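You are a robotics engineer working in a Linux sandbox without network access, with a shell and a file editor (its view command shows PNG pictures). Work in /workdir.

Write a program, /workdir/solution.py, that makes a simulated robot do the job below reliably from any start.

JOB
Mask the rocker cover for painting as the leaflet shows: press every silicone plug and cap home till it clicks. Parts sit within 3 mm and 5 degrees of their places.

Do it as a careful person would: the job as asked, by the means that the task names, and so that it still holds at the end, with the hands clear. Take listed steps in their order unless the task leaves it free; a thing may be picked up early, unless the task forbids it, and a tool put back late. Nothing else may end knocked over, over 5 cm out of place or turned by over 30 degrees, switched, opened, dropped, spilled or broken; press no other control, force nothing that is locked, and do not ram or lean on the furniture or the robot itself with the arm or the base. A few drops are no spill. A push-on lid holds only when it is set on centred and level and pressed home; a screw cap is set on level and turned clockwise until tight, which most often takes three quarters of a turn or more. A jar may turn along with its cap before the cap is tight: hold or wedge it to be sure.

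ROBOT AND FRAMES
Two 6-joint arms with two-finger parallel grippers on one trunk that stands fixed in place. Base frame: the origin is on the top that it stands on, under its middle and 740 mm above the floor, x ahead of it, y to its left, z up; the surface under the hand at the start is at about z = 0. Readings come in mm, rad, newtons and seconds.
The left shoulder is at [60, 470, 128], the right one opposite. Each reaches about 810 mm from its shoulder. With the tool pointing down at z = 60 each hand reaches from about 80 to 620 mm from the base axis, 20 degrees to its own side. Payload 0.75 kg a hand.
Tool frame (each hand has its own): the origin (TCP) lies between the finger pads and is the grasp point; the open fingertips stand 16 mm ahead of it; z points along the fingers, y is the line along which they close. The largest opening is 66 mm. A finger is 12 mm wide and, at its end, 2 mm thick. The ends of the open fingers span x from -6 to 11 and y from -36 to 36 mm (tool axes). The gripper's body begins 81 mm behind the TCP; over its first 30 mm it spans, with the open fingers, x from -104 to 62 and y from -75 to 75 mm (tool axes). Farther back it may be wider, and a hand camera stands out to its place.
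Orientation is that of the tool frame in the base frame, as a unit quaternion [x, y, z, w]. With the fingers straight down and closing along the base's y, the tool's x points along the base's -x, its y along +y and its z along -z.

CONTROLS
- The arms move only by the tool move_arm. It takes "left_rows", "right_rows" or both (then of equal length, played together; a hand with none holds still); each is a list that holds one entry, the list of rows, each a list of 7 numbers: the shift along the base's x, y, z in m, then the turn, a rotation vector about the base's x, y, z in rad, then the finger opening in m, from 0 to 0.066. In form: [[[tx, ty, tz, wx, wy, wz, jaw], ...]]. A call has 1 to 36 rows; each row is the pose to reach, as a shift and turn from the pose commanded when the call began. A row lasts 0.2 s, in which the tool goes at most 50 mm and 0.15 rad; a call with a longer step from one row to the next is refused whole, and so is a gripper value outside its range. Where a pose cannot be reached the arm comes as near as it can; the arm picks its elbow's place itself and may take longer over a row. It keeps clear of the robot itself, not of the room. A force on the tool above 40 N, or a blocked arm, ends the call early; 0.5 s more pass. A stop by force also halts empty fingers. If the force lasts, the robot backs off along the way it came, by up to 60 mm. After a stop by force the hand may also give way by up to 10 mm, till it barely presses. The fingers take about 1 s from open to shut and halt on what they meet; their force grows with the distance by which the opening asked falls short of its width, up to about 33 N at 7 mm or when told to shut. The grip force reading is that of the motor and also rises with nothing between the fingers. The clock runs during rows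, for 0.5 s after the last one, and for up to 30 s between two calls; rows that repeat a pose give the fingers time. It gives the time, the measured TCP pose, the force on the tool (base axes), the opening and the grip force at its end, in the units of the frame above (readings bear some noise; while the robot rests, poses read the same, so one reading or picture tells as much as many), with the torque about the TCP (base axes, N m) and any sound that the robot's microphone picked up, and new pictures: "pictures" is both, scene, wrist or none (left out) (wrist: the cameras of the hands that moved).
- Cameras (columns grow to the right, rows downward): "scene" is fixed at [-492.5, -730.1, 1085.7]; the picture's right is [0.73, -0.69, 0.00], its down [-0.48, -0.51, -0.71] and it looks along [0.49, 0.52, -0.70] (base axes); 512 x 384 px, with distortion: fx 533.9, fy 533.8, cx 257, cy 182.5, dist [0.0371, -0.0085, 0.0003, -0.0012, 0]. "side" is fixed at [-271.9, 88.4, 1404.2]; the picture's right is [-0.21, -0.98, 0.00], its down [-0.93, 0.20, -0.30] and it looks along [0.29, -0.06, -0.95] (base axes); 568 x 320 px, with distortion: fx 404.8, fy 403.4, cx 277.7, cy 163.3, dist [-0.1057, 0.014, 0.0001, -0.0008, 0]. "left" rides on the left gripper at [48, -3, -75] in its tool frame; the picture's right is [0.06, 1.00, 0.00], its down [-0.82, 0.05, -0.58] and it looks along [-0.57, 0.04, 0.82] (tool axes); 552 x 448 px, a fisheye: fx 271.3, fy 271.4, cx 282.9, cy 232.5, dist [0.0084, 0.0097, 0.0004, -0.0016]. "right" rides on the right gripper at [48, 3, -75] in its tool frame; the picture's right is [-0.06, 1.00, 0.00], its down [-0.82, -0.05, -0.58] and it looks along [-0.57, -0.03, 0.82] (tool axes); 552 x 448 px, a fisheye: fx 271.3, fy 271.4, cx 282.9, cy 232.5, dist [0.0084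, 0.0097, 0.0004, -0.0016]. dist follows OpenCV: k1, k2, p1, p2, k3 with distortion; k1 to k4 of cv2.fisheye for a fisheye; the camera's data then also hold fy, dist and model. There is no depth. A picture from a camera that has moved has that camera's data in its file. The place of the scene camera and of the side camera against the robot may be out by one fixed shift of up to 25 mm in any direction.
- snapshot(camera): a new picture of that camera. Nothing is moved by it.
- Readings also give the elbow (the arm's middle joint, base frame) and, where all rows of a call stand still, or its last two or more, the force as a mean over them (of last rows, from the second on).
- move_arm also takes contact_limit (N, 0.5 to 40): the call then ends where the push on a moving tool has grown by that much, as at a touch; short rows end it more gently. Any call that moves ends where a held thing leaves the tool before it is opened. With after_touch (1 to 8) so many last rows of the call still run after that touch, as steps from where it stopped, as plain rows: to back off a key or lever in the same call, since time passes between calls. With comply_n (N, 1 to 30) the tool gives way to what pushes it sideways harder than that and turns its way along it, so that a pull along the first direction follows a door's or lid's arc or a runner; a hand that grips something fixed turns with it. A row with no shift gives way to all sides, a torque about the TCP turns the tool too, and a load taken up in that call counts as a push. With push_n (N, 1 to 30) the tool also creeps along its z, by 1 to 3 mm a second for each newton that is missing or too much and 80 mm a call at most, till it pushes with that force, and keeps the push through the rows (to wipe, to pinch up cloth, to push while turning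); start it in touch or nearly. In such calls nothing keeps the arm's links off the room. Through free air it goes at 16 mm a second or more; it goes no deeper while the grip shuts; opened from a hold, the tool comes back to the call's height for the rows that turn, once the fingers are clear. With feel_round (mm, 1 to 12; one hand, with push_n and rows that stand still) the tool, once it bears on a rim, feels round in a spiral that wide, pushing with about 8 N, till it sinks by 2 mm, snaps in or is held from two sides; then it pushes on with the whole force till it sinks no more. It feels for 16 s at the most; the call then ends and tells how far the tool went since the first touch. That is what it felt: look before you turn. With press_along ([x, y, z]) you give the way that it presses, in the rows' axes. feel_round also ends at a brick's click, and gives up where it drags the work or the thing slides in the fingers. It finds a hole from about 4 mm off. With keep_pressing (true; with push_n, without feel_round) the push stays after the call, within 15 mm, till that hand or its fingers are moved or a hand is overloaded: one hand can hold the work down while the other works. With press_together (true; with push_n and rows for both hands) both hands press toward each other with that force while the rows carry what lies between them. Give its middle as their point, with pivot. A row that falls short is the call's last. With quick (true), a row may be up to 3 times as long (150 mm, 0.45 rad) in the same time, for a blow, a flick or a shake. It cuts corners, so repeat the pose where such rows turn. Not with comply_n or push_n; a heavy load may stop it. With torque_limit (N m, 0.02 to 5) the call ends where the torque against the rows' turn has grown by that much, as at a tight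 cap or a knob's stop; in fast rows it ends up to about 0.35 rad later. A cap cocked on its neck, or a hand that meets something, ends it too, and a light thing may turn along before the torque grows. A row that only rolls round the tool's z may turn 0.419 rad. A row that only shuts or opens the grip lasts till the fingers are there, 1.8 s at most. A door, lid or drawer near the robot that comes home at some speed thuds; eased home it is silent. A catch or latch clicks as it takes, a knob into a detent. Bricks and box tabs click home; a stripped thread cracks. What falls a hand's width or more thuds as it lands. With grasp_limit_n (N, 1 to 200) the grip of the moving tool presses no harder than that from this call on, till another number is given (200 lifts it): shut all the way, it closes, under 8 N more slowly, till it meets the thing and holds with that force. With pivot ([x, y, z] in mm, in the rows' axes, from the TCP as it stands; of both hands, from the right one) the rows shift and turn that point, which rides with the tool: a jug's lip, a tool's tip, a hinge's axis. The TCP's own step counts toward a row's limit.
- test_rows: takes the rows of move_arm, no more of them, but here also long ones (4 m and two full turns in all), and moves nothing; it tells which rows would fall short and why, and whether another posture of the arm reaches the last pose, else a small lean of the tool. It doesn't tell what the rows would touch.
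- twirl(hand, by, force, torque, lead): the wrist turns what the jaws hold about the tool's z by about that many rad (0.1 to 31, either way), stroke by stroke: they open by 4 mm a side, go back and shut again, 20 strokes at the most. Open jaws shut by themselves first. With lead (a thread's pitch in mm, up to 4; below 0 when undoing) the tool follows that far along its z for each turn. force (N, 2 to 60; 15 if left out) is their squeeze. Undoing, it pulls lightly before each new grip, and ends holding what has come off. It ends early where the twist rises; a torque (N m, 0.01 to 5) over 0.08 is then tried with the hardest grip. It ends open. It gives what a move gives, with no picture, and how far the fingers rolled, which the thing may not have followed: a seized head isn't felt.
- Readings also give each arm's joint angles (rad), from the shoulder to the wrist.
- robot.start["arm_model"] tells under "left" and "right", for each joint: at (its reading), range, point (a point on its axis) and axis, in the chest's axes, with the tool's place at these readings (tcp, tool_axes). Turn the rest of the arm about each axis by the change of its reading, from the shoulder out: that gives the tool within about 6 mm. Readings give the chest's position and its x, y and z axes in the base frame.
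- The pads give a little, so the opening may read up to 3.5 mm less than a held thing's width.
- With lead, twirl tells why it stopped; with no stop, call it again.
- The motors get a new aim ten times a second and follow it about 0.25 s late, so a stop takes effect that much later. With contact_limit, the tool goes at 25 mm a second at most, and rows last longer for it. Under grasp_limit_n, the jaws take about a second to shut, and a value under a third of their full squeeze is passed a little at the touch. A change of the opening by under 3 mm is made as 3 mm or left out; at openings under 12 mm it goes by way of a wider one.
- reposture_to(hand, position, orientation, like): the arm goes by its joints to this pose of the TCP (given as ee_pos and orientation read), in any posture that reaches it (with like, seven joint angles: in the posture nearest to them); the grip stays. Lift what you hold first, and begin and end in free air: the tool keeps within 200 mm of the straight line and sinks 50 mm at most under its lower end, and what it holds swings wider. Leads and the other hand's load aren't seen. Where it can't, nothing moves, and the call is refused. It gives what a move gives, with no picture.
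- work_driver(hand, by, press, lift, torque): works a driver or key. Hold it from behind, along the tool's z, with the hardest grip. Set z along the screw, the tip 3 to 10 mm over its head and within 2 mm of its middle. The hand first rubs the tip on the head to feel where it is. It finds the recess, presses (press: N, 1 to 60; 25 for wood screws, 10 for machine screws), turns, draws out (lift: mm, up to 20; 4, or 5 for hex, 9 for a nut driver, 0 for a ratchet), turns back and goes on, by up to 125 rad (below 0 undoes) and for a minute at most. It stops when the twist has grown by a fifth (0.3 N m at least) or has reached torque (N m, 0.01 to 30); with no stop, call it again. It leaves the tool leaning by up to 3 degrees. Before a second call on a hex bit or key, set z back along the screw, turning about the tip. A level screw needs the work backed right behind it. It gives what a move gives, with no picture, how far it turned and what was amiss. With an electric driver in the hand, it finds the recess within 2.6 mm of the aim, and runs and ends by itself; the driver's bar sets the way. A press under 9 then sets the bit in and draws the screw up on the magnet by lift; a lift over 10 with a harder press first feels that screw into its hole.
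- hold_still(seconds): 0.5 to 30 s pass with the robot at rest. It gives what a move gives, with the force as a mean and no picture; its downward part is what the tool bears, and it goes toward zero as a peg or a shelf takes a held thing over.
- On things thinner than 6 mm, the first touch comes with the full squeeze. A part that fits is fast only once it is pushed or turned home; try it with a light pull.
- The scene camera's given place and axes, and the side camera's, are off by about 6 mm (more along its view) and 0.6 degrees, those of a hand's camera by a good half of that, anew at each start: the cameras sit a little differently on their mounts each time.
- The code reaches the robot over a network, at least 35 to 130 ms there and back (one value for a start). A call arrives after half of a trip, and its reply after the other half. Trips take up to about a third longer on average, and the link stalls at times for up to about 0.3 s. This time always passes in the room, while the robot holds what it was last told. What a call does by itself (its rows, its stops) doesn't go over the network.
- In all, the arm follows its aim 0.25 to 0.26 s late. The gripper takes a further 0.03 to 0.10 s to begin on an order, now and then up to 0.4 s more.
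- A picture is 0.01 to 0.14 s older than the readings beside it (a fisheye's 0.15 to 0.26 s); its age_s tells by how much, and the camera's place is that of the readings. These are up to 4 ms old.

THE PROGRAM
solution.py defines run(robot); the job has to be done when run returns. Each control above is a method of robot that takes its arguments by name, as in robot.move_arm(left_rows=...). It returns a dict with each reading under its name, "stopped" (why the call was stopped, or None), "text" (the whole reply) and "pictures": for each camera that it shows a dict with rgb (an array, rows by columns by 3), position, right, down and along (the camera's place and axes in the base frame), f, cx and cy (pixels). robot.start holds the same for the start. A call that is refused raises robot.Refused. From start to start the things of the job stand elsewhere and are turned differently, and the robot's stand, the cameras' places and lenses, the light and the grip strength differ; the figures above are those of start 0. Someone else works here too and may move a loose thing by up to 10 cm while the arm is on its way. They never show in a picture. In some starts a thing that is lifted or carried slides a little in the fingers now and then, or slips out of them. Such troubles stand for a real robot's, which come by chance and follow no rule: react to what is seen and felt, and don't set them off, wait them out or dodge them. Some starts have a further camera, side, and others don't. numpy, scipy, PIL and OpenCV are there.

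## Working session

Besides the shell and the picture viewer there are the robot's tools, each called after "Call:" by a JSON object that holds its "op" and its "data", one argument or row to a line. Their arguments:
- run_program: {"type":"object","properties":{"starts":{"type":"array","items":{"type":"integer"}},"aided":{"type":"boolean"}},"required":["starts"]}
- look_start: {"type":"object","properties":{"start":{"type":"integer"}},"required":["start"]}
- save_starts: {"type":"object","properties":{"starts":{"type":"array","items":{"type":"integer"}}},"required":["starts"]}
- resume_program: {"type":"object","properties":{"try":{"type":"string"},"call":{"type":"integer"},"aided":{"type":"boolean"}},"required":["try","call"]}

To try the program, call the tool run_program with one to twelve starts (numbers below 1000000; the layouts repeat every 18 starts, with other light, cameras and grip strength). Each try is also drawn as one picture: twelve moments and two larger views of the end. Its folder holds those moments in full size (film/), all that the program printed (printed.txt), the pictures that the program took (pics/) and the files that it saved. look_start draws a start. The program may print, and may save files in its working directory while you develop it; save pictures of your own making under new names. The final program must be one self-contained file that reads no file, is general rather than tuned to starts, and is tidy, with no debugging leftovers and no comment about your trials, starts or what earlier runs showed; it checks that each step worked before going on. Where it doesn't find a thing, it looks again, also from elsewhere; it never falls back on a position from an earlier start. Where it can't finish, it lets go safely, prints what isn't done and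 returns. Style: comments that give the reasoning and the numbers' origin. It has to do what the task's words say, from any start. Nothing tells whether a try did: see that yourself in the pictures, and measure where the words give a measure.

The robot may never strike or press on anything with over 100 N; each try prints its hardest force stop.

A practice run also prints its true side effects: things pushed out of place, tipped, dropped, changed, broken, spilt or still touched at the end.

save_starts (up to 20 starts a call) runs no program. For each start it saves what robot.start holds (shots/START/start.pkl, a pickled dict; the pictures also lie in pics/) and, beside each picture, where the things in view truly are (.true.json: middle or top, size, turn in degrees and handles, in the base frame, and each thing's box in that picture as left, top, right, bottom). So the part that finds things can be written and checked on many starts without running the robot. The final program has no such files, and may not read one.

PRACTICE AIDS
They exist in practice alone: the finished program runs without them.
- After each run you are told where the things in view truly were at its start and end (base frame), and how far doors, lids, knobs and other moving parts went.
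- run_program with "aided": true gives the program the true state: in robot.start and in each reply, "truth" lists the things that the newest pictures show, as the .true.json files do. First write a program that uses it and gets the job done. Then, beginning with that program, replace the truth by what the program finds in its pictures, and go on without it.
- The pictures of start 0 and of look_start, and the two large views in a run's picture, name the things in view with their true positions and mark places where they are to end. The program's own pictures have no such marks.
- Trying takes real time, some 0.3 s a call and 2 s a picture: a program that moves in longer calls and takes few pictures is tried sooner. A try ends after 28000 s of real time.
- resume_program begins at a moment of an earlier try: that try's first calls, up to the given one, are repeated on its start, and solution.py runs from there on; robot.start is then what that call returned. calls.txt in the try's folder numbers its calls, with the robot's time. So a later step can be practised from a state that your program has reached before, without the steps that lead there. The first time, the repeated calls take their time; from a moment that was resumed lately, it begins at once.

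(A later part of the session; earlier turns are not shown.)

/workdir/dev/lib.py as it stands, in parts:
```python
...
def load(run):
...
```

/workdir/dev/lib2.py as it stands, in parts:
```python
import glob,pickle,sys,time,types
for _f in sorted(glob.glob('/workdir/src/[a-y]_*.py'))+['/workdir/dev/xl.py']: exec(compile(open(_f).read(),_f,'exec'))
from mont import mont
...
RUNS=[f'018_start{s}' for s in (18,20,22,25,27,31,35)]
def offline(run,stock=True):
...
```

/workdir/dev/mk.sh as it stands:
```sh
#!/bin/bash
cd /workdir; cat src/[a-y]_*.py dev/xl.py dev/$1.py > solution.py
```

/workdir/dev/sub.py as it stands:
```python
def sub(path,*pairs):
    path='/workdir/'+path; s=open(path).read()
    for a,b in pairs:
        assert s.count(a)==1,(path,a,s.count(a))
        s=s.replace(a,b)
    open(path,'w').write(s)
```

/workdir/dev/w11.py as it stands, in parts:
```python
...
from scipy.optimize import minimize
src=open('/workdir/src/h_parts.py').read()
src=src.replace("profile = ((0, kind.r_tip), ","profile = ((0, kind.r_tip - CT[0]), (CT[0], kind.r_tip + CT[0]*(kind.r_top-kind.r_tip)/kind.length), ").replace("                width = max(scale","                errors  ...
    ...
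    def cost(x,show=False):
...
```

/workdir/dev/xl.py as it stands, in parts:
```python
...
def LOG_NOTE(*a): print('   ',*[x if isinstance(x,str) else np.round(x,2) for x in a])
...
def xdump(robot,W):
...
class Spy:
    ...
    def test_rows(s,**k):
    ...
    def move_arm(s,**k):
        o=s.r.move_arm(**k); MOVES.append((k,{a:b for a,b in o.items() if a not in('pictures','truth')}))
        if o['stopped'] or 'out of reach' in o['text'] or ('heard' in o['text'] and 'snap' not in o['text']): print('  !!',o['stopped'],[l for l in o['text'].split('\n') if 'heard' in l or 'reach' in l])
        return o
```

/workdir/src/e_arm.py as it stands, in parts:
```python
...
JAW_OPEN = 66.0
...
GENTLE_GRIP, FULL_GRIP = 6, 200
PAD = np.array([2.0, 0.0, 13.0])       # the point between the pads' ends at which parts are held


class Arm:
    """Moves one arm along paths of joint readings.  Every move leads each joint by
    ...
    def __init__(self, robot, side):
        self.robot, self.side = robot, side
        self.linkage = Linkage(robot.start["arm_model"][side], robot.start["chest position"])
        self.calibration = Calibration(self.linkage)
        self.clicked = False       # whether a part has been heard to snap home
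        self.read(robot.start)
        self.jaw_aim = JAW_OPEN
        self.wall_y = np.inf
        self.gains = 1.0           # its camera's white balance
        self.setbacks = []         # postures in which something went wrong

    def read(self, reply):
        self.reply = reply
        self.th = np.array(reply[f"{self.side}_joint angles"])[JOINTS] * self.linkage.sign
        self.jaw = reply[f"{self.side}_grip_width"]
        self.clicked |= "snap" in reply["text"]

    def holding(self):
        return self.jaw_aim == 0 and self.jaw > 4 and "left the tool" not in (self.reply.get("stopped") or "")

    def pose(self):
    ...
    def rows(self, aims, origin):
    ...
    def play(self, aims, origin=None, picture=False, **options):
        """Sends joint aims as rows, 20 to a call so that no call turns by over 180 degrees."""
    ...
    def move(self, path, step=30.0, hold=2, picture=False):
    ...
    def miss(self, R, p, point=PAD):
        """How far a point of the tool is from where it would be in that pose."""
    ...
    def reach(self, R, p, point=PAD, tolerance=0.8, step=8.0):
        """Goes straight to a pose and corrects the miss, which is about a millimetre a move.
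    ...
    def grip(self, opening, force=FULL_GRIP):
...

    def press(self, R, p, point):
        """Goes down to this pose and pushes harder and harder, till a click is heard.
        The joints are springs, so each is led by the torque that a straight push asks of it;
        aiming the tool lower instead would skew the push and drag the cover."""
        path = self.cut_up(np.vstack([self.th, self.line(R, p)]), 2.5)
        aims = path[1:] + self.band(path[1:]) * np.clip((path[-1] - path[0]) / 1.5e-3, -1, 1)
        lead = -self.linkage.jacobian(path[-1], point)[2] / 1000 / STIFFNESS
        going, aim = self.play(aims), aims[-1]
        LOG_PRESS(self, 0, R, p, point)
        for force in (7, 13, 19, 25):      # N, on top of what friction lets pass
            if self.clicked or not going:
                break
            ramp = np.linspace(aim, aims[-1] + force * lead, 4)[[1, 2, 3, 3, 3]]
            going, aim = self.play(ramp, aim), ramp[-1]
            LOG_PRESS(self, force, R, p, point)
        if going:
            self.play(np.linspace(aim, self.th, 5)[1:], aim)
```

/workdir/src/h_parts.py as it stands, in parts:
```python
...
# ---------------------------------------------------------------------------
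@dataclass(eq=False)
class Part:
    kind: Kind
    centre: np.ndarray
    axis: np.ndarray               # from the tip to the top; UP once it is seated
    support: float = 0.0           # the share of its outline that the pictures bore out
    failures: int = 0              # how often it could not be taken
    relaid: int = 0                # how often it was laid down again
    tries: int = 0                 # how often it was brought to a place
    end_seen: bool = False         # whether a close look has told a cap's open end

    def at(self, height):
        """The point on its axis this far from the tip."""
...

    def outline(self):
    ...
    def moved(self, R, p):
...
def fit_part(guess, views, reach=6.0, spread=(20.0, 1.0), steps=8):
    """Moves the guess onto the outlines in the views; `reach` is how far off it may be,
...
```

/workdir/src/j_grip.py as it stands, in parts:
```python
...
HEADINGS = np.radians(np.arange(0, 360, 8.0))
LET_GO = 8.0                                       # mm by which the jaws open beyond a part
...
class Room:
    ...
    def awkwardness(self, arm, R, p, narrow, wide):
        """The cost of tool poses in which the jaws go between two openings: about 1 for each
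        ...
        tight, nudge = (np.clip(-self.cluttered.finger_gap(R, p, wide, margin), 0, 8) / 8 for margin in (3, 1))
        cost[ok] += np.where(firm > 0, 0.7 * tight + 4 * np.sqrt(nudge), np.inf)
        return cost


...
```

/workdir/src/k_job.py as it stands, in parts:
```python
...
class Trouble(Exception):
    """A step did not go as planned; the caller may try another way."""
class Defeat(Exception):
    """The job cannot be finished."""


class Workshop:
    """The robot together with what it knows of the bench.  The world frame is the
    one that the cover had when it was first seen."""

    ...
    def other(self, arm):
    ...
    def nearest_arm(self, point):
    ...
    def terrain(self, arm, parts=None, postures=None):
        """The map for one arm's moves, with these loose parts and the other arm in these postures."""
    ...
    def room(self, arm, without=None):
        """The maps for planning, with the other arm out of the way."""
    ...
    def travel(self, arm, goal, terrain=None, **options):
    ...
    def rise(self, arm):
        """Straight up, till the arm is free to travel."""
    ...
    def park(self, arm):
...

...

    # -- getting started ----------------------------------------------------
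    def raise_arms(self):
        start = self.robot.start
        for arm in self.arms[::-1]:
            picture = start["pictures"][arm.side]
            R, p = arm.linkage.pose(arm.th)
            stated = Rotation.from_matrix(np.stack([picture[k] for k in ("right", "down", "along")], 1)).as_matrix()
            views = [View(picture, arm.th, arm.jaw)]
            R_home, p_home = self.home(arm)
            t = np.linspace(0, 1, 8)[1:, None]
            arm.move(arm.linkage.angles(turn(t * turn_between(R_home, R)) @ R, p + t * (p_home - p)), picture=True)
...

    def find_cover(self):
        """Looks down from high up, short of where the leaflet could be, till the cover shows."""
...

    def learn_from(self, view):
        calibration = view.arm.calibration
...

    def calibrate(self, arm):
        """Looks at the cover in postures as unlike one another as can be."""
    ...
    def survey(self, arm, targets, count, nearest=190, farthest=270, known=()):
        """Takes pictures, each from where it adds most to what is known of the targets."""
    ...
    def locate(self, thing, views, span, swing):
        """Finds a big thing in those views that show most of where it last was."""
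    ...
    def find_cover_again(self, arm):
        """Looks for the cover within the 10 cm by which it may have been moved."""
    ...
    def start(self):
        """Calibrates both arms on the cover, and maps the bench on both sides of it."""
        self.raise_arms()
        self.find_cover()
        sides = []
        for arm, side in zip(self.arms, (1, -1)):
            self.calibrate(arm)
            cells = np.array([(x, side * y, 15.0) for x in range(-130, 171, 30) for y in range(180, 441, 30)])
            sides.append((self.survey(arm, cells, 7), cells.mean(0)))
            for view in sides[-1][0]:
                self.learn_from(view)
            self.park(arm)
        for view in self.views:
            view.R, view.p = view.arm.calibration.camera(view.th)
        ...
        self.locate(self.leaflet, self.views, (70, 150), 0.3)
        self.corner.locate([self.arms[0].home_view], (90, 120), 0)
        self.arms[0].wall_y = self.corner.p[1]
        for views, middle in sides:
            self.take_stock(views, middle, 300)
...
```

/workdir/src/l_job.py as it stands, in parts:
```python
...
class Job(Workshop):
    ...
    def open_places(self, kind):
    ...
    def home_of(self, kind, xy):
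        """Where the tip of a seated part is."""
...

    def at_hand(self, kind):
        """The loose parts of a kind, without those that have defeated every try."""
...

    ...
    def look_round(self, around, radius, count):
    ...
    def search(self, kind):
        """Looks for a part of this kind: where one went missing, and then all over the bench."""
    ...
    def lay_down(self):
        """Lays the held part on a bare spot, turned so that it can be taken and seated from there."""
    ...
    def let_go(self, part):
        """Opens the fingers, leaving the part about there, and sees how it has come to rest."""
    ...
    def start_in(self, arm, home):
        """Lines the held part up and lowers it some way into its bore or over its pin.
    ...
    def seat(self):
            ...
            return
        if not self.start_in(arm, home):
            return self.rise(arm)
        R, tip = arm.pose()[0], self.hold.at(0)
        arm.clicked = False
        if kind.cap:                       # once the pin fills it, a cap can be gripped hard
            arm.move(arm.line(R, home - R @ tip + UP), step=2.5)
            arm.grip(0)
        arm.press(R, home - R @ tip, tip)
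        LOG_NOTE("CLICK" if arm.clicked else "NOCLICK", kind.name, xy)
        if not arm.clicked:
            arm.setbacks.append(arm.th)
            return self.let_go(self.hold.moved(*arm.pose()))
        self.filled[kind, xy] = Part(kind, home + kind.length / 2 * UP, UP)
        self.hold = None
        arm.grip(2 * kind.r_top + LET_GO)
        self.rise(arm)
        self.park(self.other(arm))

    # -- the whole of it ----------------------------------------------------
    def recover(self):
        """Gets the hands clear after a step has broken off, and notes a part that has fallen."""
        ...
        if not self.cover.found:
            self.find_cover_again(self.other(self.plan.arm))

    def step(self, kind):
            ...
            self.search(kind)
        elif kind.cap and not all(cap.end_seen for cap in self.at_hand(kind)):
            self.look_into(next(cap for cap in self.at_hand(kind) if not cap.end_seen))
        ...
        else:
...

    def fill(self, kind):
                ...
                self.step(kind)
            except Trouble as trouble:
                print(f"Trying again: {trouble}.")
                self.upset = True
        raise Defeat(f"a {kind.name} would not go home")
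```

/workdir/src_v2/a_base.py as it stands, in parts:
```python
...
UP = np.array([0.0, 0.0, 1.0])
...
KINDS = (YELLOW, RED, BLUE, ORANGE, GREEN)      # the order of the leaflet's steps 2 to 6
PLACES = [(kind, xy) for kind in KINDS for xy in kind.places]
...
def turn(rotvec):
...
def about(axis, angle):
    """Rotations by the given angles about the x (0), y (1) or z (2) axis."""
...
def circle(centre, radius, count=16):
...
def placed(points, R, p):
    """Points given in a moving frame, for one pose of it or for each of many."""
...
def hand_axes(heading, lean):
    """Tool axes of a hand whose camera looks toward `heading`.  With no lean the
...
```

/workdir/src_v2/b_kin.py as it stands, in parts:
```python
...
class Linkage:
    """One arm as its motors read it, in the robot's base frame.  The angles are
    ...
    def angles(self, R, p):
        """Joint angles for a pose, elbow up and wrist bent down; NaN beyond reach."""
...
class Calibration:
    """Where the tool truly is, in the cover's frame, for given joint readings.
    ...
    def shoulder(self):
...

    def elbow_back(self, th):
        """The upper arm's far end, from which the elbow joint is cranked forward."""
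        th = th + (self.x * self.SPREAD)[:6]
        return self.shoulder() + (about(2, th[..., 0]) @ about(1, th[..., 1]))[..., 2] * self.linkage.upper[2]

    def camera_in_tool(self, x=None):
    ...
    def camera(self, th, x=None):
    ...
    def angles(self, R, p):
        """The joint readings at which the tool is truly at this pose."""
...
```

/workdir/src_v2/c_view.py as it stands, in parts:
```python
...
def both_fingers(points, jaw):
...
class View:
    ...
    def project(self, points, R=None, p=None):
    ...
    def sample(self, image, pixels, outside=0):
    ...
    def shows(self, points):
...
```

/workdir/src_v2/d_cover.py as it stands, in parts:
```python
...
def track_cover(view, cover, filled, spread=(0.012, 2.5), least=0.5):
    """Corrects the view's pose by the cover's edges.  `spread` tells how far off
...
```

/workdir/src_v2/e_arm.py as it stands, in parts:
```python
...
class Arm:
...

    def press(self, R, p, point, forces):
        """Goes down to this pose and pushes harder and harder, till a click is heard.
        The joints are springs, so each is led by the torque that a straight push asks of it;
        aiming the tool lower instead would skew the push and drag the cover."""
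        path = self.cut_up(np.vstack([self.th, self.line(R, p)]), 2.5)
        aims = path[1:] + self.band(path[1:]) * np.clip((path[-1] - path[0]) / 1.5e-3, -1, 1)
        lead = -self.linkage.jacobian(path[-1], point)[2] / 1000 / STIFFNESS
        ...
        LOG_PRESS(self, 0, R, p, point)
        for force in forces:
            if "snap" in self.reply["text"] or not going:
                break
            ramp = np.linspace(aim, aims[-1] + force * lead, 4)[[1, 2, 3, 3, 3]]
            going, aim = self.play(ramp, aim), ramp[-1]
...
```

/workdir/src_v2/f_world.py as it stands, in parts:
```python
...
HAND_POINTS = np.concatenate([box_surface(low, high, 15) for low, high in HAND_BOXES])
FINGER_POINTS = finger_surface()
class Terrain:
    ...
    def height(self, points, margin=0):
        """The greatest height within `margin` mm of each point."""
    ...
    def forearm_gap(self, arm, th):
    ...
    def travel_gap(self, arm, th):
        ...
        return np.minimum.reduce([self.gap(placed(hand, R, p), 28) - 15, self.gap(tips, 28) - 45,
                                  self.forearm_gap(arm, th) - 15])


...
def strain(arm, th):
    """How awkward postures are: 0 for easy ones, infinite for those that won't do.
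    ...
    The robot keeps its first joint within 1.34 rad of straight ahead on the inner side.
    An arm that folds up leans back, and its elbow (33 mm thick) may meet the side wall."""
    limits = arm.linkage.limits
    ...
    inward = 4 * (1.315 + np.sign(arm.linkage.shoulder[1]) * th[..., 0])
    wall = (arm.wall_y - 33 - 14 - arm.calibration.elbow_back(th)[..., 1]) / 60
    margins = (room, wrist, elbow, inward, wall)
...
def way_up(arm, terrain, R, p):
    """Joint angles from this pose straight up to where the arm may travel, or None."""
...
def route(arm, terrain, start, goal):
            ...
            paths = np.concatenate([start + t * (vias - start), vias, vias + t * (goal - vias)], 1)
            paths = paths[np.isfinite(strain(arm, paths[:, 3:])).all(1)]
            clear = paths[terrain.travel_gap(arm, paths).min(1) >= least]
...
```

```bash
cd /workdir; rm -rf src_v3; cp -r src src_v3; cd dev; python - <<'E'
from sub import sub
sub('src/b_kin.py',('''    def elbow_back(self, th):
        """The upper arm's far end, from which the elbow joint is cranked forward."""
        th = th + (self.x * self.SPREAD)[:6]
        return self.shoulder() + (about(2, th[..., 0]) @ about(1, th[..., 1]))[..., 2] * self.linkage.upper[2]
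''','''    def elbow_side(self, th):
        """The y of the elbow housing's left rear corner.  Seen from above, the housing is
        94 mm wide and begins 15 mm behind the upper arm's end."""
        x = self.x * self.SPREAD
        heading, out = th[..., 0] + x[0] + x[14], self.linkage.upper[2] * np.sin(th[..., 1] + x[1]) - 15
        return self.shoulder()[1] + out * np.sin(heading) + 47 * np.cos(heading)
'''))
sub('src/e_arm.py',('''        self.calibration = Calibration(self.linkage)
        self.clicked = False       # whether a part has been heard to snap home
        self.read(robot.start)
        self.jaw_aim = JAW_OPEN
        self.wall_y = np.inf
        self.gains = 1.0           # its camera's white balance
        self.setbacks = []         # postures in which something went wrong
''','''        self.calibration = Calibration(self.linkage)
        self.clicked = False       # whether a part has been heard to snap home
        self.jaw_aim = JAW_OPEN
        self.wall_y = np.inf       # where the room's side wall is, if this arm can reach it
        self.gains = 1.0           # its camera's white balance
        self.setbacks = []         # postures in which something went wrong
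        self.read(robot.start)
'''),('''        self.clicked |= "snap" in reply["text"]
''','''        self.clicked |= "snap" in reply["text"]
        if f"{self.side} upper arm leant" in reply["text"]:
            self.wall_y -= 5
'''),('''    def press(self, R, p, point):
        """Goes down to this pose and pushes harder and harder, till a click is heard.
        The joints are springs, so each is led by the torque that a straight push asks of it;
        aiming the tool lower instead would skew the push and drag the cover."""
''','''    def press(self, R, p, point, forces):
        """Goes down to this pose and pushes with each of the forces (N, on top of what friction
        lets pass) till a click is heard.  Returns False if the fingers slid on past the pose.
        The joints are springs, so each is led by the torque that a straight push asks of it;
        aiming the tool lower instead would skew the push and drag the cover."""
'''),('''        for force in (7, 13, 19, 25):      # N, on top of what friction lets pass
            if self.clicked or not going:
                break
''','''        for force in forces:
            if self.clicked or not going or self.miss(R, p, point)[2] > 3:
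                break
'''),('''        if going:
            self.play(np.linspace(aim, self.th, 5)[1:], aim)''','''        borne = going and self.miss(R, p, point)[2] < 3
        if going:
            self.play(np.linspace(aim, self.th, 5)[1:], aim)
        return borne'''),
('''PAD = np.array([2.0, 0.0, 13.0])       # the point between the pads' ends at which parts are held
''','''PAD = np.array([2.0, 0.0, 13.0])       # the point between the pads' ends at which parts are held
FINGERTIP = np.array([6.0, 0.0, 17.5])     # the lowest edge of the shut fingers when they lean a little
'''))
sub('src/f_world.py',('''                                  self.forearm_gap(arm, th) - 15])
''','''                                  self.forearm_gap(arm, th) - 15, own_gap(arm, th, hand) - 3])


def own_gap(arm, th, points):
    """Room between points of the hand and the arm's own foot and upper arm, as the robot reckons
    it when it cuts a move short.  test_rows shows that it takes the foot for a drum of radius
    125 mm and height 86 mm, and keeps 75 mm from the upper arm's axis."""
    points = placed(points, *arm.linkage.pose(th)) - arm.linkage.shoulder
    drum = np.maximum(np.hypot(points[..., 0], points[..., 1]) - 125, points[..., 2] + arm.linkage.shoulder[2] - 86)
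    upper = (about(2, th[..., 0]) @ about(1, th[..., 1]))[..., None, :, 2]
    along = np.maximum(0, (points * upper).sum(-1, keepdims=True))
    return np.minimum(drum, np.linalg.norm(points - along * upper, axis=-1) - 75).min(-1)
'''),('''    An arm that folds up leans back, and its elbow (33 mm thick) may meet the side wall."""''',
'''    An arm that folds up leans back, and its elbow must keep 25 mm from the side wall,
    on which a switch or a clipboard hangs at that height."""'''),
('''    wall = (arm.wall_y - 33 - 14 - arm.calibration.elbow_back(th)[..., 1]) / 60''','''    wall = (arm.wall_y - 25 - arm.calibration.elbow_side(th)) / 25'''),
('''            paths = paths[np.isfinite(strain(arm, paths[:, 3:])).all(1)]''','''            paths = paths[np.isfinite(strain(arm, paths[:, 3 + int(12 * spread):])).all(1)]     # it may begin strained'''))
sub('src/j_grip.py',('''        cost[ok] += np.where(firm > 0, 0.7 * tight + 4 * np.sqrt(nudge), np.inf)
''','''        own = np.minimum.reduce([own_gap(arm, th[ok], points)
                                 for points in (HAND_POINTS[::3], *both_fingers(FINGER_POINTS[::5], wide))])
        cost[ok] += np.where((firm > 0) & (own > 0), 0.7 * tight + 4 * np.sqrt(nudge) + np.maximum(0, 1 - own / 6), np.inf)
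'''))
sub('src/k_job.py',('''            self.calibrate(arm)
            cells = np.array([(x, side * y, 15.0) for x in range(-130, 171, 30) for y in range(180, 441, 30)])
            sides.append((self.survey(arm, cells, 7), cells.mean(0)))
            for view in sides[-1][0]:
                self.learn_from(view)
            self.park(arm)
''','''            self.persist(self.calibrate, arm)
            if side > 0:
                self.find_corner(arm)
            cells = np.array([(x, side * y, 15.0) for x in range(-130, 171, 30) for y in range(180, 441, 30)])
            sides.append((self.persist(self.survey, arm, cells, 7), cells.mean(0)))
            for view in sides[-1][0]:
                self.learn_from(view)
            self.persist(self.park, arm)
'''),('''        self.corner.locate([self.arms[0].home_view], (90, 120), 0)
        self.arms[0].wall_y = self.corner.p[1]
''','''        self.find_corner(self.arms[0])
'''),('''    def learn_from(self, view):''','''    def find_corner(self, arm):
        view = arm.home_view
        view.R, view.p = arm.calibration.camera(view.th)
        self.corner.locate([view], (90, 120), 0)
        arm.wall_y = self.corner.p[1]

    def learn_from(self, view):'''),
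('''    # -- getting started ----------------------------------------------------
''','''    # -- getting started ----------------------------------------------------
    def persist(self, action, *arguments):
        for _ in range(4):
            try:
                return action(*arguments)
            except SURPRISES as surprise:
                print(f"Trying again: {surprise}.")
        raise Defeat("the arms cannot get a look round the bench")

'''),('''    """The job cannot be finished."""

''','''    """The job cannot be finished."""


SURPRISES = (Trouble, ValueError, cv2.error)       # a fit to a poor picture may come out singular

'''),('''        self.raise_arms()
        self.find_cover()
''','''        self.raise_arms()
        self.persist(self.find_cover)
'''))
sub('src/h_parts.py',('''    tries: int = 0                 # how often it was brought to a place
''','''    tries: int = 0                 # how often it was brought to a place
    tamps: int = 0                 # how often it was pushed on with the fingertips
'''))
sub('src/l_job.py',('''            return
        if not self.start_in(arm, home):
            return self.rise(arm)
        R, tip = arm.pose()[0], self.hold.at(0)
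        arm.clicked = False
''','''            return
        arm.clicked = False
        if not self.start_in(arm, home):
            return self.rise(arm)
        R, tip = arm.pose()[0], self.hold.at(0)
'''),('''        arm.press(R, home - R @ tip, tip)
        LOG_NOTE("CLICK" if arm.clicked else "NOCLICK", kind.name, xy)
        if not arm.clicked:
            arm.setbacks.append(arm.th)
            return self.let_go(self.hold.moved(*arm.pose()))
        self.filled[kind, xy] = Part(kind, home + kind.length / 2 * UP, UP)
        self.hold = None
        arm.grip(2 * kind.r_top + LET_GO)
        self.rise(arm)
        self.park(self.other(arm))
''','''        arm.press(R, home - R @ tip, tip, GRIPPED_PUSHES)
        LOG_NOTE("CLICK" if arm.clicked else "NOCLICK", kind.name, xy)
        if not arm.clicked:
            return self.let_go(replace(self.hold, centre=self.seated(kind, xy).centre + 1.5 * UP, axis=UP, tamps=0))
        self.filled[kind, xy], self.hold = self.seated(kind, xy), None
        arm.grip(2 * kind.r_top + LET_GO)
        self.rise(arm)
        self.park(self.other(arm))

    def half_seated(self, kind):
        """A part that stands in or on an open place of its kind, and that place."""
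        for part, xy in itertools.product(self.at_hand(kind), self.open_places(kind)):
            off = part.centre - self.seated(kind, xy).centre
            if np.linalg.norm(off[:2]) < 3.5 and off[2] < 9 and abs(part.axis[2]) > 0.97 and part.tamps < 3:
                return part, xy
        return None

    def tamp(self, part, xy):
        """Pushes a part home with the shut fingertips, which cannot slide along it as a grip does."""
        part.tamps += 1
        top, R = self.seated(part.kind, xy).at(part.kind.length), hand_axes(HEADINGS, 0.2)
        p = top - R @ FINGERTIP
        costs = {arm: self.room(arm, without=part).awkwardness(arm, R, p, 0.0, 0.0) for arm in self.arms}
        arm = min(costs, key=lambda arm: costs[arm].min())
        R, p = R[costs[arm].argmin()], p[costs[arm].argmin()]
        self.park(self.other(arm))
        way = way_up(arm, self.terrain(arm), R, p)
        if way is None:
            raise Trouble(f"the fingertips cannot get at the {part.kind.name}")
        arm.jaw_aim = 0
        self.travel(arm, way[-1], picture=True)
        view = self.view(arm)
        if track_cover(view, self.cover, self.filled, least=0.35) is None:
            self.cover.found = False
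            raise Trouble("the cover is not where it was")
        # Where the camera finds the fingertips, put into the tool's frame by the joint readings.
        (R_mount, p_mount), (R_read, p_read) = arm.calibration.camera_in_tool(), arm.pose()
        tip = R_read.T @ (view.p + view.R @ R_mount.T @ (FINGERTIP - p_mount) - p_read)
        arm.clicked = False
        above = top + (part.centre[2] + part.kind.length / 2 - top[2] + 5) * UP
        borne = arm.reach(R, above - R @ tip, tip) and arm.press(R, top - R @ tip, tip, BARE_PUSHES)
        LOG_NOTE("TAMP CLICK" if arm.clicked else "TAMP NOCLICK", part.kind.name, xy, borne, part.tamps, tip - FINGERTIP)
        # What bears the hardest push again and again at that height has clicked unheard.
        if arm.clicked or (borne and part.tamps == 3 and arm.miss(R, top - R @ tip, tip)[2] > -1.5):
            self.loose.remove(part)
            self.filled[part.kind, xy] = self.seated(part.kind, xy)
        else:
            arm.setbacks.append(arm.th)
        self.rise(arm)
        if part in self.loose:
            self.look_round(part.centre, 50, 3)
'''),('''    def at_hand(self, kind):''','''    def seated(self, kind, xy):
        return Part(kind, self.home_of(kind, xy) + kind.length / 2 * UP, UP)

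    def at_hand(self, kind):'''),
('''        elif kind.cap and not all(''','''        elif half_seated := self.half_seated(kind):
            self.tamp(*half_seated)
        elif kind.cap and not all('''),
('''            self.find_cover_again(self.other(self.plan.arm))''','''            self.find_cover_again(next(arm for arm in self.arms if not arm.holding()))'''),
('''            except Trouble as trouble:
                print(f"Trying again: {trouble}.")
                self.upset = True
        raise Defeat(f"a {kind.name} would not go home")
''','''            except SURPRISES as surprise:
                print(f"Trying again: {surprise}.")
                self.upset = True
        raise Defeat(f"a {kind.name} would not go home")

    def inspect(self):
        """Looks the cover over, and opens again each place whose part is in none of the pictures."""
        arm = self.nearest_arm(self.cover.p)
        self.park(self.other(arm))
        tops = np.array([part.at(part.kind.length) for part in self.filled.values()])
        views = self.survey(arm, tops, 3)
        views = [view for view in views if track_cover(view, self.cover, self.filled, least=0.35) is not None]
        for (place, part), top in zip(list(self.filled.items()), tops):
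            face = circle(top, 0.6 * part.kind.r_top)
            shares = [(view.sample(view.colours, view.project(face)) == KINDS.index(part.kind) + 1).mean()
                      for view in views if view.shows(face).all()]
            LOG_NOTE("inspect", part.kind.name, np.array(shares))
            if len(shares) >= 2 and max(shares) < 0.1 and not any(
                    fit_part(part, [view], 2.0, (1.0, 0.03)).support > 0.3 for view in views):
                del self.filled[place]

    def clear_away(self):
        """Lays down what is still held, and takes both hands up and out of the way."""
        for _ in range(4):
            try:
                self.recover()
                if self.hold is not None:
                    self.plan.taker = self.plan.arm
                    self.lay_down()
                for arm in self.arms:
                    arm.jaw_aim = JAW_OPEN
                    self.park(arm)
                return
            except SURPRISES as surprise:
                print(f"Trying again: {surprise}.")


def run(robot):
    job = Job(robot)
    try:
        job.start()
        for _ in range(2):
            for kind in KINDS:
                job.fill(kind)
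            job.persist(job.inspect)
            if len(job.filled) == len(PLACES):
                break
    except (Defeat, *SURPRISES) as defeat:
        print(f"Giving up: {defeat}.")
    if job.cover.found:
        job.clear_away()
    for kind in KINDS:
        if job.open_places(kind):
            print(f"Not done: {len(job.open_places(kind))} of {len(kind.places)} of the {kind.name}s.")
'''),
('''

@dataclass
class Plan:''','''

# Pushes in N.  Parts click at 7 to 19; at about that, the grip begins to slide down a plug's taper.
GRIPPED_PUSHES, BARE_PUSHES = (7, 13, 19), (7, 13, 19, 25, 30)


@dataclass
class Plan:'''))
E
cat > e17.py <<'E'
real_run=run; JOBS=[]; _init=Job.__init__
def _i(s,r): _init(s,r); JOBS.append(s)
Job.__init__=_i
_start=Job.start
def _s(W): _start(W); print('stock',[(p.kind.name[:3],round(p.support,2)) for p in W.loose],'wall',W.arms[0].wall_y)
Job.start=_s
def run(robot):
    t0=time.time(); import sys; out=sys.stdout; sys.stdout=open('notes.txt','w',buffering=1); err=''
    try: real_run(Spy(robot))
    except Exception as e: err=repr(e); traceback.print_exc(file=sys.stdout)
    finally: xdump(robot,JOBS[0])
    sys.stdout=out; print(len(JOBS[0].filled),round(time.time()-t0),err)
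E
python - <<'E'
from sub import sub
sub('dev/xl.py',("if o['stopped'] or 'out of reach' in o['text'] or","if o['stopped'] or 'out of reach' in o['text'] or 'leant' in o['text'] or"),("if 'heard' in l or 'reach' in l]","if 'heard' in l or 'reach' in l or 'leant' in l]"))
E
cat p1.py; grep -n "def track_cover" -A45 ../src/d_cover.py
```

```text
from lib2 import *
for run in RUNS:
    W,V=offline(run); print(run,len(W.loose),W.arms[0].calibration.shoulder().round()); t0=time.time()
    import lib2; lib2.LOG_COSTS=lambda c:None
    out=[]
    for k in KINDS:
        while W.open_places(k) and any(p.kind is k for p in W.loose):
            pl=W.choose(k)
            if pl is None: out.append(k.name[:3]+' NONE'); break
            h=hold_of(pl.part,pl.R,pl.p)
            out.append('%s %.1f az%.1f sl%.0f%s'%(k.name[:3],pl.cost,pl.part.axis[2],np.arctan2(-h.axis[0],-h.axis[2])/D,'' if pl.place else ' RELAY'))
            W.loose.remove(pl.part); xy=pl.place or W.open_places(k)[0]; W.filled[k,xy]=Part(k,W.home_of(k,xy)+k.length/2*UP,UP)
    print('  ',' | '.join(out),'%.0fs'%(time.time()-t0))
125:def track_cover(view, cover, filled, spread=(0.012, 2.5), least=0.5):
126-    """Corrects the view's pose by the cover's edges.  `spread` tells how far off
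127-    (rad, mm) it may be.  Returns the covariance of what the edges alone tell, or
128-    None, leaving the pose as it was, if under the `least` share of them fit."""
129-    points, outward, along, tints = cover_edges((view.p - cover.p) @ cover.R, filled)
130-    points, outward, along = placed(points, cover.R, cover.p), outward @ cover.R.T, along @ cover.R.T
131-    pixels, normals = view.edge_normals(points, outward, along)
132-    use = (view.sample(view.hidden + view.colours, pixels, 1) == 0) if len(points) else []
133-    if np.sum(use) < 25:
134-        return None
135-    points, outward, along, tints = points[use], outward[use], along[use], tints[use]
136-    shift = view.best_shift(pixels[use], normals[use], tints, 12)
137-    R, p, x = view.R, view.p, np.zeros(6)
138-    spread = np.repeat(spread, 3)
139-    noise = 0.6                          # pixels; neighbouring points err together, so more than seen
140-    for search in (4, 3, 2, 2):
141-        pixels, normals = view.edge_normals(points, outward, along, turn(x[:3]) @ R, p + x[3:])
142-        target, strength = view.find_edges(pixels + shift, normals, tints, search)
143-        weight = np.where(strength > 4, np.minimum(1, strength / 12), 0) / noise
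144-        shift = 0
145-
146-        def residual(x):
147-            off = ((view.project(points, turn(x[:3]) @ R, p + x[3:]) - target) * normals).sum(1)
148-            return with_prior(off * weight, 0.25 * search / noise, x / spread)
149-
150-        x, info = gauss_newton(residual, x, 3, 1e-5)
151-    fitting = (weight > 0) & (np.abs(residual(x)[0][:-6]) < 0.7 * weight)
152-    view.cover_fit = (int(fitting.sum()), len(points))
153-    if fitting.sum() < max(20, least * len(points)):
154-        return None
155-    view.R, view.p, view.covariance = turn(x[:3]) @ R, p + x[3:], np.linalg.inv(info)
156-    return np.linalg.inv(info - np.diag(0.99 / spread ** 2))
157-
158-
```

```bash
cd /workdir/dev; sed -i "s/'' if pl.place else ' RELAY'/' RELAY' if pl.taker else ''/" p1.py; sed -i 's/for run in RUNS:/for run in [RUNS[0],RUNS[2],RUNS[4],RUNS[6]]:/' p1.py; python p1.py; ./mk.sh e17
```

```text
018_start18 14 [-110.  481.  130.]
   yel 2.2 az1.0 sl-35 | red 0.1 az1.0 sl20 | red 0.3 az1.0 sl35 | red 3.1 az0.2 sl-96 RELAY | blu 0.2 az1.0 sl35 | blu 1.5 az0.1 sl52 | blu 5.2 az0.1 sl-97 RELAY | blu 5.3 az0.1 sl-15 RELAY | ora 3.1 az0.0 sl75 RELAY | ora 4.3 az0.0 sl-105 RELAY | gre 3.1 az0.0 sl90 RELAY | gre 3.2 az0.6 sl88 RELAY | gre 3.3 az0.0 sl115 RELAY | gre NONE 19s
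018_start22 14 [-211.  481.  130.]
   yel 3.1 az0.2 sl-106 RELAY | red 0.1 az1.0 sl15 | red 0.1 az1.0 sl15 | red 3.2 az0.3 sl85 RELAY | blu 0.4 az1.0 sl40 | blu 0.5 az0.1 sl42 | blu 3.1 az0.1 sl-107 RELAY | blu 3.1 az0.1 sl-107 RELAY | ora 3.1 az0.0 sl-95 RELAY | ora 4.5 az0.0 sl-105 RELAY | gre 0.3 az1.0 sl35 | gre 0.7 az0.0 sl45 | gre 0.7 az0.0 sl45 | gre 1.0 az0.0 sl50 16s
018_start27 14 [-206.  480.  131.]
   yel 3.5 az0.2 sl-121 RELAY | red 0.1 az1.0 sl15 | red 0.1 az1.0 sl15 | red 0.2 az1.0 sl30 | blu 0.7 az0.1 sl42 | blu 2.4 az0.0 sl58 | blu 4.3 az0.1 sl-77 RELAY | blu 4.7 az0.1 sl0 RELAY | ora 0.3 az0.0 sl45 | ora 0.4 az0.0 sl50 | gre 3.1 az0.0 sl90 RELAY | gre 3.1 az0.0 sl90 RELAY | gre 4.5 az0.0 sl-85 RELAY | gre 4.5 az0.0 sl-110 RELAY 20s
018_start35 14 [-218.  479.  130.]
   yel 0.1 az1.0 sl15 | red 0.1 az1.0 sl15 | red 0.1 az1.0 sl15 | red 0.2 az1.0 sl30 | blu 0.6 az0.1 sl52 | blu 3.3 az-1.0 sl140 RELAY | blu 5.3 az0.1 sl20 RELAY | blu 5.1 az0.1 sl25 RELAY | ora 0.3 az0.1 sl41 | ora 3.1 az0.0 sl105 RELAY | gre 0.5 az0.7 sl24 | gre 2.3 az0.0 sl55 | gre 3.1 az0.0 sl90 RELAY | gre 4.5 az0.0 sl80 RELAY 21s
```

```bash
cd /workdir; python - <<'E'
import glob,json,numpy as np
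for s in range(18):
    T={}
    for f in glob.glob(f'shots/{s}/pics/*.true.json'):
        for t in json.load(open(f))['things']: T[t['name'],tuple(t.get('centre',t.get('top',[0,0,0])))]=t
    cov=[k[1] for k in T if 'rocker' in k[0]]
    o=[]
    for (n,c),t in T.items():
        if n.endswith(('plug','cap')):
            d=min(np.hypot(c[0]-60,c[1]-y) for y in(470,-470))
            if d<175: o.append('%s %s r%.0f tilt%s yaw%.0f'%(n[:3],[int(x) for x in c],d,t.get('tilt'),t['yaw']))
    print(s,cov[:1],sum(k[0].endswith(('plug','cap')) for k in T),o)
E
```

```text
0 [] 14 ['yel [85, 337, 28] r135 tilt0 yaw65', 'red [165, 347, 28] r162 tilt0 yaw-156', 'gre [68, -335, 6] r135 tilt90 yaw-137']
1 [] 14 ['yel [53, 330, 16] r140 tilt82 yaw-87', 'ora [123, -316, 21] r166 tilt90 yaw-121']
2 [(220.0, 40.0, 34.0)] 14 ['blu [166, 357, 18] r155 tilt84 yaw-128']
3 [(270.0, -10.0, 34.0)] 14 []
4 [(270.0, -10.0, 34.0)] 14 ['blu [192, 382, 6] r159 tilt82 yaw-102']
5 [(270.0, -10.0, 34.0)] 14 []
6 [(270.0, 40.0, 34.0)] 14 ['blu [198, 425, 6] r145 tilt82 yaw-85']
7 [(270.0, 40.0, 34.0)] 14 ['yel [162, 376, 16] r139 tilt82 yaw-83']
8 [(220.0, -10.0, 34.0)] 14 ['gre [137, -353, 6] r140 tilt89 yaw-137']
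9 [(270.0, -10.0, 34.0)] 14 ['yel [150, 340, 16] r158 tilt82 yaw-83']
10 [(170.0, -10.0, 34.0)] 14 ['yel [116, 308, 28] r171 tilt0 yaw-90', 'blu [136, 352, 6] r140 tilt82 yaw105']
11 [(270.0, -10.0, 34.0)] 14 []
12 [(220.0, -10.0, 34.0)] 14 ['gre [163, -335, 18] r170 tilt90 yaw72']
13 [(320.0, 40.0, 34.0)] 14 []
14 [(270.0, -10.0, 34.0)] 14 ['blu [196, 361, 6] r174 tilt82 yaw103']
15 [(270.0, -10.0, 34.0)] 14 ['yel [153, 341, 16] r159 tilt82 yaw80']
16 [(170.0, -10.0, 34.0)] 14 ['blu [112, 342, 18] r138 tilt82 yaw112', 'ora [148, -361, 9] r140 tilt88 yaw-101']
17 [(270.0, -10.0, 34.0)] 14 []
```

```bash
cd /workdir; cat > dev/e16.py <<'E'
def run(robot):
    rng=np.random.default_rng(1); out=[]
    for side,sg in (('right',-1),('left',1)):
        A=Arm(robot,side); lk=A.linkage; R0,p0=lk.pose(A.th)
        home=lk.angles(hand_axes(0.,0.),np.array([280,0.9*lk.shoulder[1],280])); A.move([home])
        for call in range(330 if side=='right' else 170):
            for _ in range(3000):
                a=rng.uniform(0.2,1.6)*-sg; u=np.array([np.cos(a),np.sin(a),0]); b=a+rng.uniform(-1,1)
                R=turn(rng.uniform(0.2,1.0)*np.array([-np.sin(b),np.cos(b),0]))@hand_axes(rng.uniform(-np.pi,np.pi),0.)
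                p=lk.shoulder*[1,1,0]+np.linspace(190,90,11)[:,None]*u+rng.uniform(15,30)*UP
                th=lk.angles(R,p); ok=np.isfinite(strain(A,th))
                if ok[:9].all() and abs(R[2,1])<0.55 and placed(HAND_POINTS,R,p[0])[:,2].min()>10: break
            th=th[np.logical_and.accumulate(ok)]
            path=np.vstack([np.linspace(A.th,th[0],7)[1:-1],th]); A.jaw_aim=rng.choice([18.,30.,46.])
            try: t=robot.test_rows(**A.rows(path,A.th))['text']
            except robot.Refused as e: t='REF '+str(e)
            out.append((side,path,t,A.jaw_aim))
    pickle.dump(dict(out=out,start=robot.start),open('tests.pkl','wb'))
E
dev/mk.sh e16
```

```text
(no output)
```

Call:
{"op": "run_program", "data": {
  "starts": [18]
}}

```text
start 18: the program ran to its end; ended at 67 s after 502 calls; force stops 0; side effects: none; picture: runs/030_start18/film.png
truly, at the start (base frame, mm): yellow filler plug middle [85.0, 337.0, 28.0], turned 65.0 degrees; red well plug middle [139.0, 182.0, 12.0], turned 165.0 degrees; red well plug middle [165.0, 347.0, 28.0], turned -156.0 degrees; red well plug middle [175.0, 250.0, 28.0], turned -80.0 degrees; blue thread plug middle [217.0, 345.0, 27.0], turned -80.0 degrees; blue thread plug middle [284.0, 231.0, 6.0], turned -59.0 degrees; blue thread plug middle [180.0, 303.0, 18.0], turned -14.0 degrees; blue thread plug middle [276.0, 310.0, 6.0], turned -158.0 degrees; orange stub cap middle [140.0, -262.0, 21.0], turned -1.0 degrees; orange stub cap middle [94.0, -271.0, 21.0], turned -27.0 degrees; green stud cap middle [172.0, -190.0, 9.0], turned 47.0 degrees; green stud cap middle [68.0, -335.0, 6.0], turned -137.0 degrees; green stud cap middle [93.0, -215.0, 18.0], turned -154.0 degrees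; green stud cap middle [228.0, -332.0, 18.0], turned -85.0 degrees; masking leaflet middle [433.0, -48.0, 133.0], turned -100.0 degrees; rocker cover middle [170.0, -10.0, 34.0], turned -90.0 degrees
truly, at the end (base frame, mm): yellow filler plug middle [85.0, 337.0, 28.0], turned 65.0 degrees; red well plug middle [139.0, 182.0, 12.0], turned 165.0 degrees; red well plug middle [165.0, 347.0, 28.0], turned -156.0 degrees; red well plug middle [175.0, 250.0, 28.0], turned -80.0 degrees; blue thread plug middle [217.0, 345.0, 27.0], turned -80.0 degrees; blue thread plug middle [284.0, 231.0, 6.0], turned -59.0 degrees; blue thread plug middle [180.0, 303.0, 18.0], turned -14.0 degrees; blue thread plug middle [276.0, 310.0, 6.0], turned -158.0 degrees; orange stub cap middle [140.0, -262.0, 21.0], turned -1.0 degrees; orange stub cap middle [94.0, -271.0, 21.0], turned -27.0 degrees; green stud cap middle [172.0, -190.0, 9.0], turned 47.0 degrees; green stud cap middle [68.0, -335.0, 6.0], turned -137.0 degrees; green stud cap middle [93.0, -215.0, 18.0], turned -154.0 degrees; green stud cap middle [228.0, -332.0, 18.0], turned -85.0 degrees; plug board middle [165.0, 281.0, 10.0], turned -80.0 degrees; cap board middle [165.0, -273.0, 11.0], turned -90.0 degrees
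```

```bash
cd /workdir/dev; cat > s6.py <<'E'
from lib2 import *
import re
T=pickle.load(open('/workdir/runs/030_start18/tests.pkl','rb')); st=T['start']
LK={s:Linkage(st['arm_model'][s],st['chest position']) for s in('left','right')}
rows=[]
for s,path,t,jaw in T['out']:
    lk=LK[s]; m=re.search(r'\(row (\d+): ([^;]*); short by ([\d.]+) mm and ([\d.]+)',t)
    if not m: continue
    k=int(m[1])-1; f=float(m[3])/10
    if k>=6 and 'body' in m[2] and f<=1.05 and float(m[4])<0.02:
        th=path[k]+f*(path[k-1]-path[k]); R,p=lk.pose(th); r=[jaw]
        for j in (0,jaw,66.):
            PT=np.concatenate([HAND_POINTS,*both_fingers(FINGER_POINTS,j)])
            q=(placed(PT,R,p)-lk.shoulder*[1,1,0])*[1,1 if s=='right' else -1,1]; rr=np.hypot(q[:,0],q[:,1])+1000*(q[:,2]>80); i=rr.argmin()
            r+=[rr[i],np.degrees(np.arctan2(q[i,1],q[i,0])),q[i,2],PT[i,2]]
        rows.append(r)
r=np.array(rows); print(len(r)); np.set_printoptions(precision=0)
for jaw in (18,30,46):
    s=r[r[:,0]==jaw]; print(jaw,'r with own jaw',np.percentile(s[:,5],[0,10,50,90,100]),'with open',np.percentile(s[:,9],[0,10,50,90,100]))
for a in range(0,100,10):
    s=r[(r[:,10]>=a)&(r[:,10]<a+10)]
    if len(s): print(a,len(s),np.percentile(s[:,5],[0,10,50,90,100]),np.percentile(s[:,9],[0,10,50,90,100]))
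for z in range(0,80,15):
    s=r[(r[:,11]>=z)&(r[:,11]<z+15)]
    if len(s): print('z',z,len(s),np.percentile(s[:,5],[0,10,50,90,100]),np.percentile(s[:,9],[0,10,50,90,100]))
E
python s6.py
```

```text
352
18 r with own jaw [ 93. 107. 130. 139. 142.] with open [ 94. 105. 116. 119. 124.]
30 r with own jaw [ 95. 111. 127. 135. 137.] with open [ 98. 105. 116. 119. 124.]
46 r with own jaw [ 96. 106. 119. 127. 129.] with open [ 94. 105. 114. 119. 123.]
0 25 [ 98. 105. 115. 122. 126.] [ 97. 103. 111. 115. 117.]
10 36 [100. 116. 128. 135. 138.] [ 94. 112. 115. 118. 122.]
20 64 [100. 118. 127. 136. 141.] [104. 114. 118. 120. 124.]
30 68 [102. 116. 129. 139. 142.] [103. 116. 118. 120. 124.]
40 41 [105. 116. 127. 138. 140.] [109. 116. 117. 119. 123.]
50 47 [ 98. 109. 121. 136. 139.] [ 98. 107. 114. 116. 117.]
60 26 [ 96. 103. 116. 130. 136.] [ 94.  99. 108. 114. 115.]
70 20 [ 95. 100. 108. 127. 132.] [ 98.  99. 105. 109. 109.]
80 16 [ 93. 106. 112. 122. 126.] [ 97. 104. 107. 109. 113.]
90 4 [105. 108. 115. 117. 117.] [108. 109. 112. 114. 114.]
z 0 44 [ 96.  98. 112. 125. 138.] [ 94.  98. 112. 117. 121.]
z 15 99 [ 93. 107. 123. 136. 140.] [ 97. 105. 116. 119. 123.]
z 30 34 [107. 113. 128. 136. 140.] [101. 107. 118. 119. 121.]
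z 45 6 [122. 123. 127. 133. 137.] [112. 112. 119. 120. 120.]
z 60 91 [107. 115. 127. 137. 142.] [104. 109. 116. 119. 124.]
z 75 65 [100. 113. 125. 136. 142.] [101. 107. 116. 119. 124.]
```

```bash
cd /workdir; sed -i 's/A.move(\[home\])/A.move([home]); A.grip(18.)/; s/rng.choice(\[18.,30.,46.\])/18./; s/330 if side==.right. else 170/160/' dev/e16.py; dev/mk.sh e16
```

```text
(no output)
```

Call:
{"op": "run_program", "data": {
  "starts": [18]
}}

```text
start 18: the program ran to its end; ended at 49 s after 324 calls; force stops 0; side effects: none; picture: runs/031_start18/film.png
truly, at the start (base frame, mm): yellow filler plug middle [85.0, 337.0, 28.0], turned 65.0 degrees; red well plug middle [139.0, 182.0, 12.0], turned 165.0 degrees; red well plug middle [165.0, 347.0, 28.0], turned -156.0 degrees; red well plug middle [175.0, 250.0, 28.0], turned -80.0 degrees; blue thread plug middle [217.0, 345.0, 27.0], turned -80.0 degrees; blue thread plug middle [284.0, 231.0, 6.0], turned -59.0 degrees; blue thread plug middle [180.0, 303.0, 18.0], turned -14.0 degrees; blue thread plug middle [276.0, 310.0, 6.0], turned -158.0 degrees; orange stub cap middle [140.0, -262.0, 21.0], turned -1.0 degrees; orange stub cap middle [94.0, -271.0, 21.0], turned -27.0 degrees; green stud cap middle [172.0, -190.0, 9.0], turned 47.0 degrees; green stud cap middle [68.0, -335.0, 6.0], turned -137.0 degrees; green stud cap middle [93.0, -215.0, 18.0], turned -154.0 degrees; green stud cap middle [228.0, -332.0, 18.0], turned -85.0 degrees; masking leaflet middle [433.0, -48.0, 133.0], turned -100.0 degrees; rocker cover middle [170.0, -10.0, 34.0], turned -90.0 degrees
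truly, at the end (base frame, mm): yellow filler plug middle [85.0, 337.0, 28.0], turned 65.0 degrees; red well plug middle [139.0, 182.0, 12.0], turned 165.0 degrees; red well plug middle [165.0, 347.0, 28.0], turned -156.0 degrees; red well plug middle [175.0, 250.0, 28.0], turned -80.0 degrees; blue thread plug middle [217.0, 345.0, 27.0], turned -80.0 degrees; blue thread plug middle [284.0, 231.0, 6.0], turned -59.0 degrees; blue thread plug middle [180.0, 303.0, 18.0], turned -14.0 degrees; blue thread plug middle [276.0, 310.0, 6.0], turned -158.0 degrees; orange stub cap middle [140.0, -262.0, 21.0], turned -1.0 degrees; orange stub cap middle [94.0, -271.0, 21.0], turned -27.0 degrees; green stud cap middle [172.0, -190.0, 9.0], turned 47.0 degrees; green stud cap middle [68.0, -335.0, 6.0], turned -137.0 degrees; green stud cap middle [93.0, -215.0, 18.0], turned -154.0 degrees; green stud cap middle [228.0, -332.0, 18.0], turned -85.0 degrees; plug board middle [165.0, 281.0, 10.0], turned -80.0 degrees; cap board middle [165.0, -273.0, 11.0], turned -90.0 degrees
```

```bash
cd /workdir/dev; sed -i 's/030_start18/031_start18/; s/for jaw in (18,30,46)/for jaw in (18,)/' s6.py; python s6.py
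```

```text
229
18 r with own jaw [ 96. 106. 116. 119. 126.] with open [ 79.  92. 100. 116. 126.]
0 16 [108. 108. 113. 117. 118.] [ 94.  95. 105. 118. 120.]
10 15 [114. 114. 116. 119. 119.] [ 92.  92.  98. 109. 117.]
20 35 [115. 116. 118. 120. 125.] [ 94.  95.  99. 112. 126.]
30 50 [108. 115. 118. 120. 123.] [ 94.  97. 100. 117. 125.]
40 35 [107. 113. 118. 119. 126.] [ 91.  94. 100. 119. 123.]
50 27 [102. 109. 116. 118. 126.] [ 90.  92. 102. 115. 122.]
60 19 [ 96. 102. 111. 115. 121.] [ 79.  86.  94. 107. 120.]
70 16 [100. 102. 106. 110. 112.] [ 84.  84.  92. 104. 111.]
80 11 [ 99. 101. 103. 107. 109.] [ 85.  90.  99. 107. 111.]
90 2 [ 99.  99. 102. 105. 106.] [ 97.  98. 101. 103. 104.]
z 0 30 [ 99. 103. 114. 119. 121.] [ 87.  97. 106. 117. 119.]
z 15 61 [ 96. 106. 115. 119. 120.] [ 79.  94.  99. 108. 119.]
z 30 15 [104. 105. 115. 118. 120.] [ 84.  84.  97. 111. 114.]
z 45 6 [111. 114. 118. 119. 119.] [ 94.  95.  98. 100. 100.]
z 60 71 [101. 108. 117. 119. 126.] [ 84.  92.  98. 116. 123.]
z 75 42 [104. 113. 118. 122. 126.] [ 86.  92. 100. 120. 126.]
```

```bash
cd /workdir/dev; python - <<'E'
from sub import sub
sub('src/f_world.py',('''    it when it cuts a move short.  test_rows shows that it takes the foot for a drum of radius
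    125 mm and height 86 mm, and keeps 75 mm from the upper arm's axis."""
    points = placed(points, *arm.linkage.pose(th)) - arm.linkage.shoulder
    drum = np.maximum(np.hypot(points[..., 0], points[..., 1]) - 125, points[..., 2] + arm.linkage.shoulder[2] - 86)
''','''    it when it cuts a move short.  test_rows shows that it takes the foot for a drum of radius 121 mm
    and height 86 mm, with flats 107 mm to either side, and keeps 75 mm from the upper arm's axis."""
    points = placed(points, *arm.linkage.pose(th)) - arm.linkage.shoulder
    x, y, z = np.moveaxis(points, -1, 0)
    drum = np.maximum.reduce([np.hypot(x, y) - 121, np.abs(y) - 107, z + arm.linkage.shoulder[2] - 86])
'''))
E
cat > p5.py <<'E'
from lib2 import *
import json,lib2
lib2.LOG_COSTS=lambda c:None
W,V=offline(RUNS[0]); A=W.arms[0]; off=A.linkage.shoulder-A.calibration.shoulder()
T={}
for f in glob.glob('/workdir/shots/0/pics/*.true.json'):
    for t in json.load(open(f))['things']: T[t['name'],tuple(t.get('centre',[0,0,0]))]=t
for p in W.loose:
    k=min(T,key=lambda k:np.linalg.norm(np.array(k[1])-p.centre-[170,-10,0])); t=T[k]
    print(k,t['tilt'],t['yaw'],'found heading %.0f az %.2f'%(np.degrees(np.arctan2(p.axis[1],p.axis[0])),p.axis[2]))
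E
python p5.py
```

```text
('yellow filler plug', (85.0, 337.0, 28.0)) 0 65.0 found heading -44 az 1.00
('red well plug', (165.0, 347.0, 28.0)) 0 -156.0 found heading 9 az 1.00
('red well plug', (175.0, 250.0, 28.0)) 0 -80.0 found heading 24 az 1.00
('red well plug', (139.0, 182.0, 12.0)) 82 165.0 found heading -102 az 0.15
('blue thread plug', (284.0, 231.0, 6.0)) 82 -59.0 found heading -113 az 0.14
('blue thread plug', (180.0, 303.0, 18.0)) 82 -14.0 found heading -140 az 0.14
('blue thread plug', (217.0, 345.0, 27.0)) 0 -80.0 found heading -176 az 1.00
('blue thread plug', (276.0, 310.0, 6.0)) 82 -158.0 found heading 114 az 0.14
('orange stub cap', (140.0, -262.0, 21.0)) 90 -1.0 found heading 66 az 0.00
('orange stub cap', (94.0, -271.0, 21.0)) 90 -27.0 found heading -93 az 0.00
('green stud cap', (172.0, -190.0, 9.0)) 107 47.0 found heading 113 az 0.61
('green stud cap', (93.0, -215.0, 18.0)) 90 -154.0 found heading 115 az 0.00
('green stud cap', (228.0, -332.0, 18.0)) 90 -85.0 found heading -172 az 0.00
('green stud cap', (68.0, -335.0, 6.0)) 90 -137.0 found heading -46 az 0.07
```

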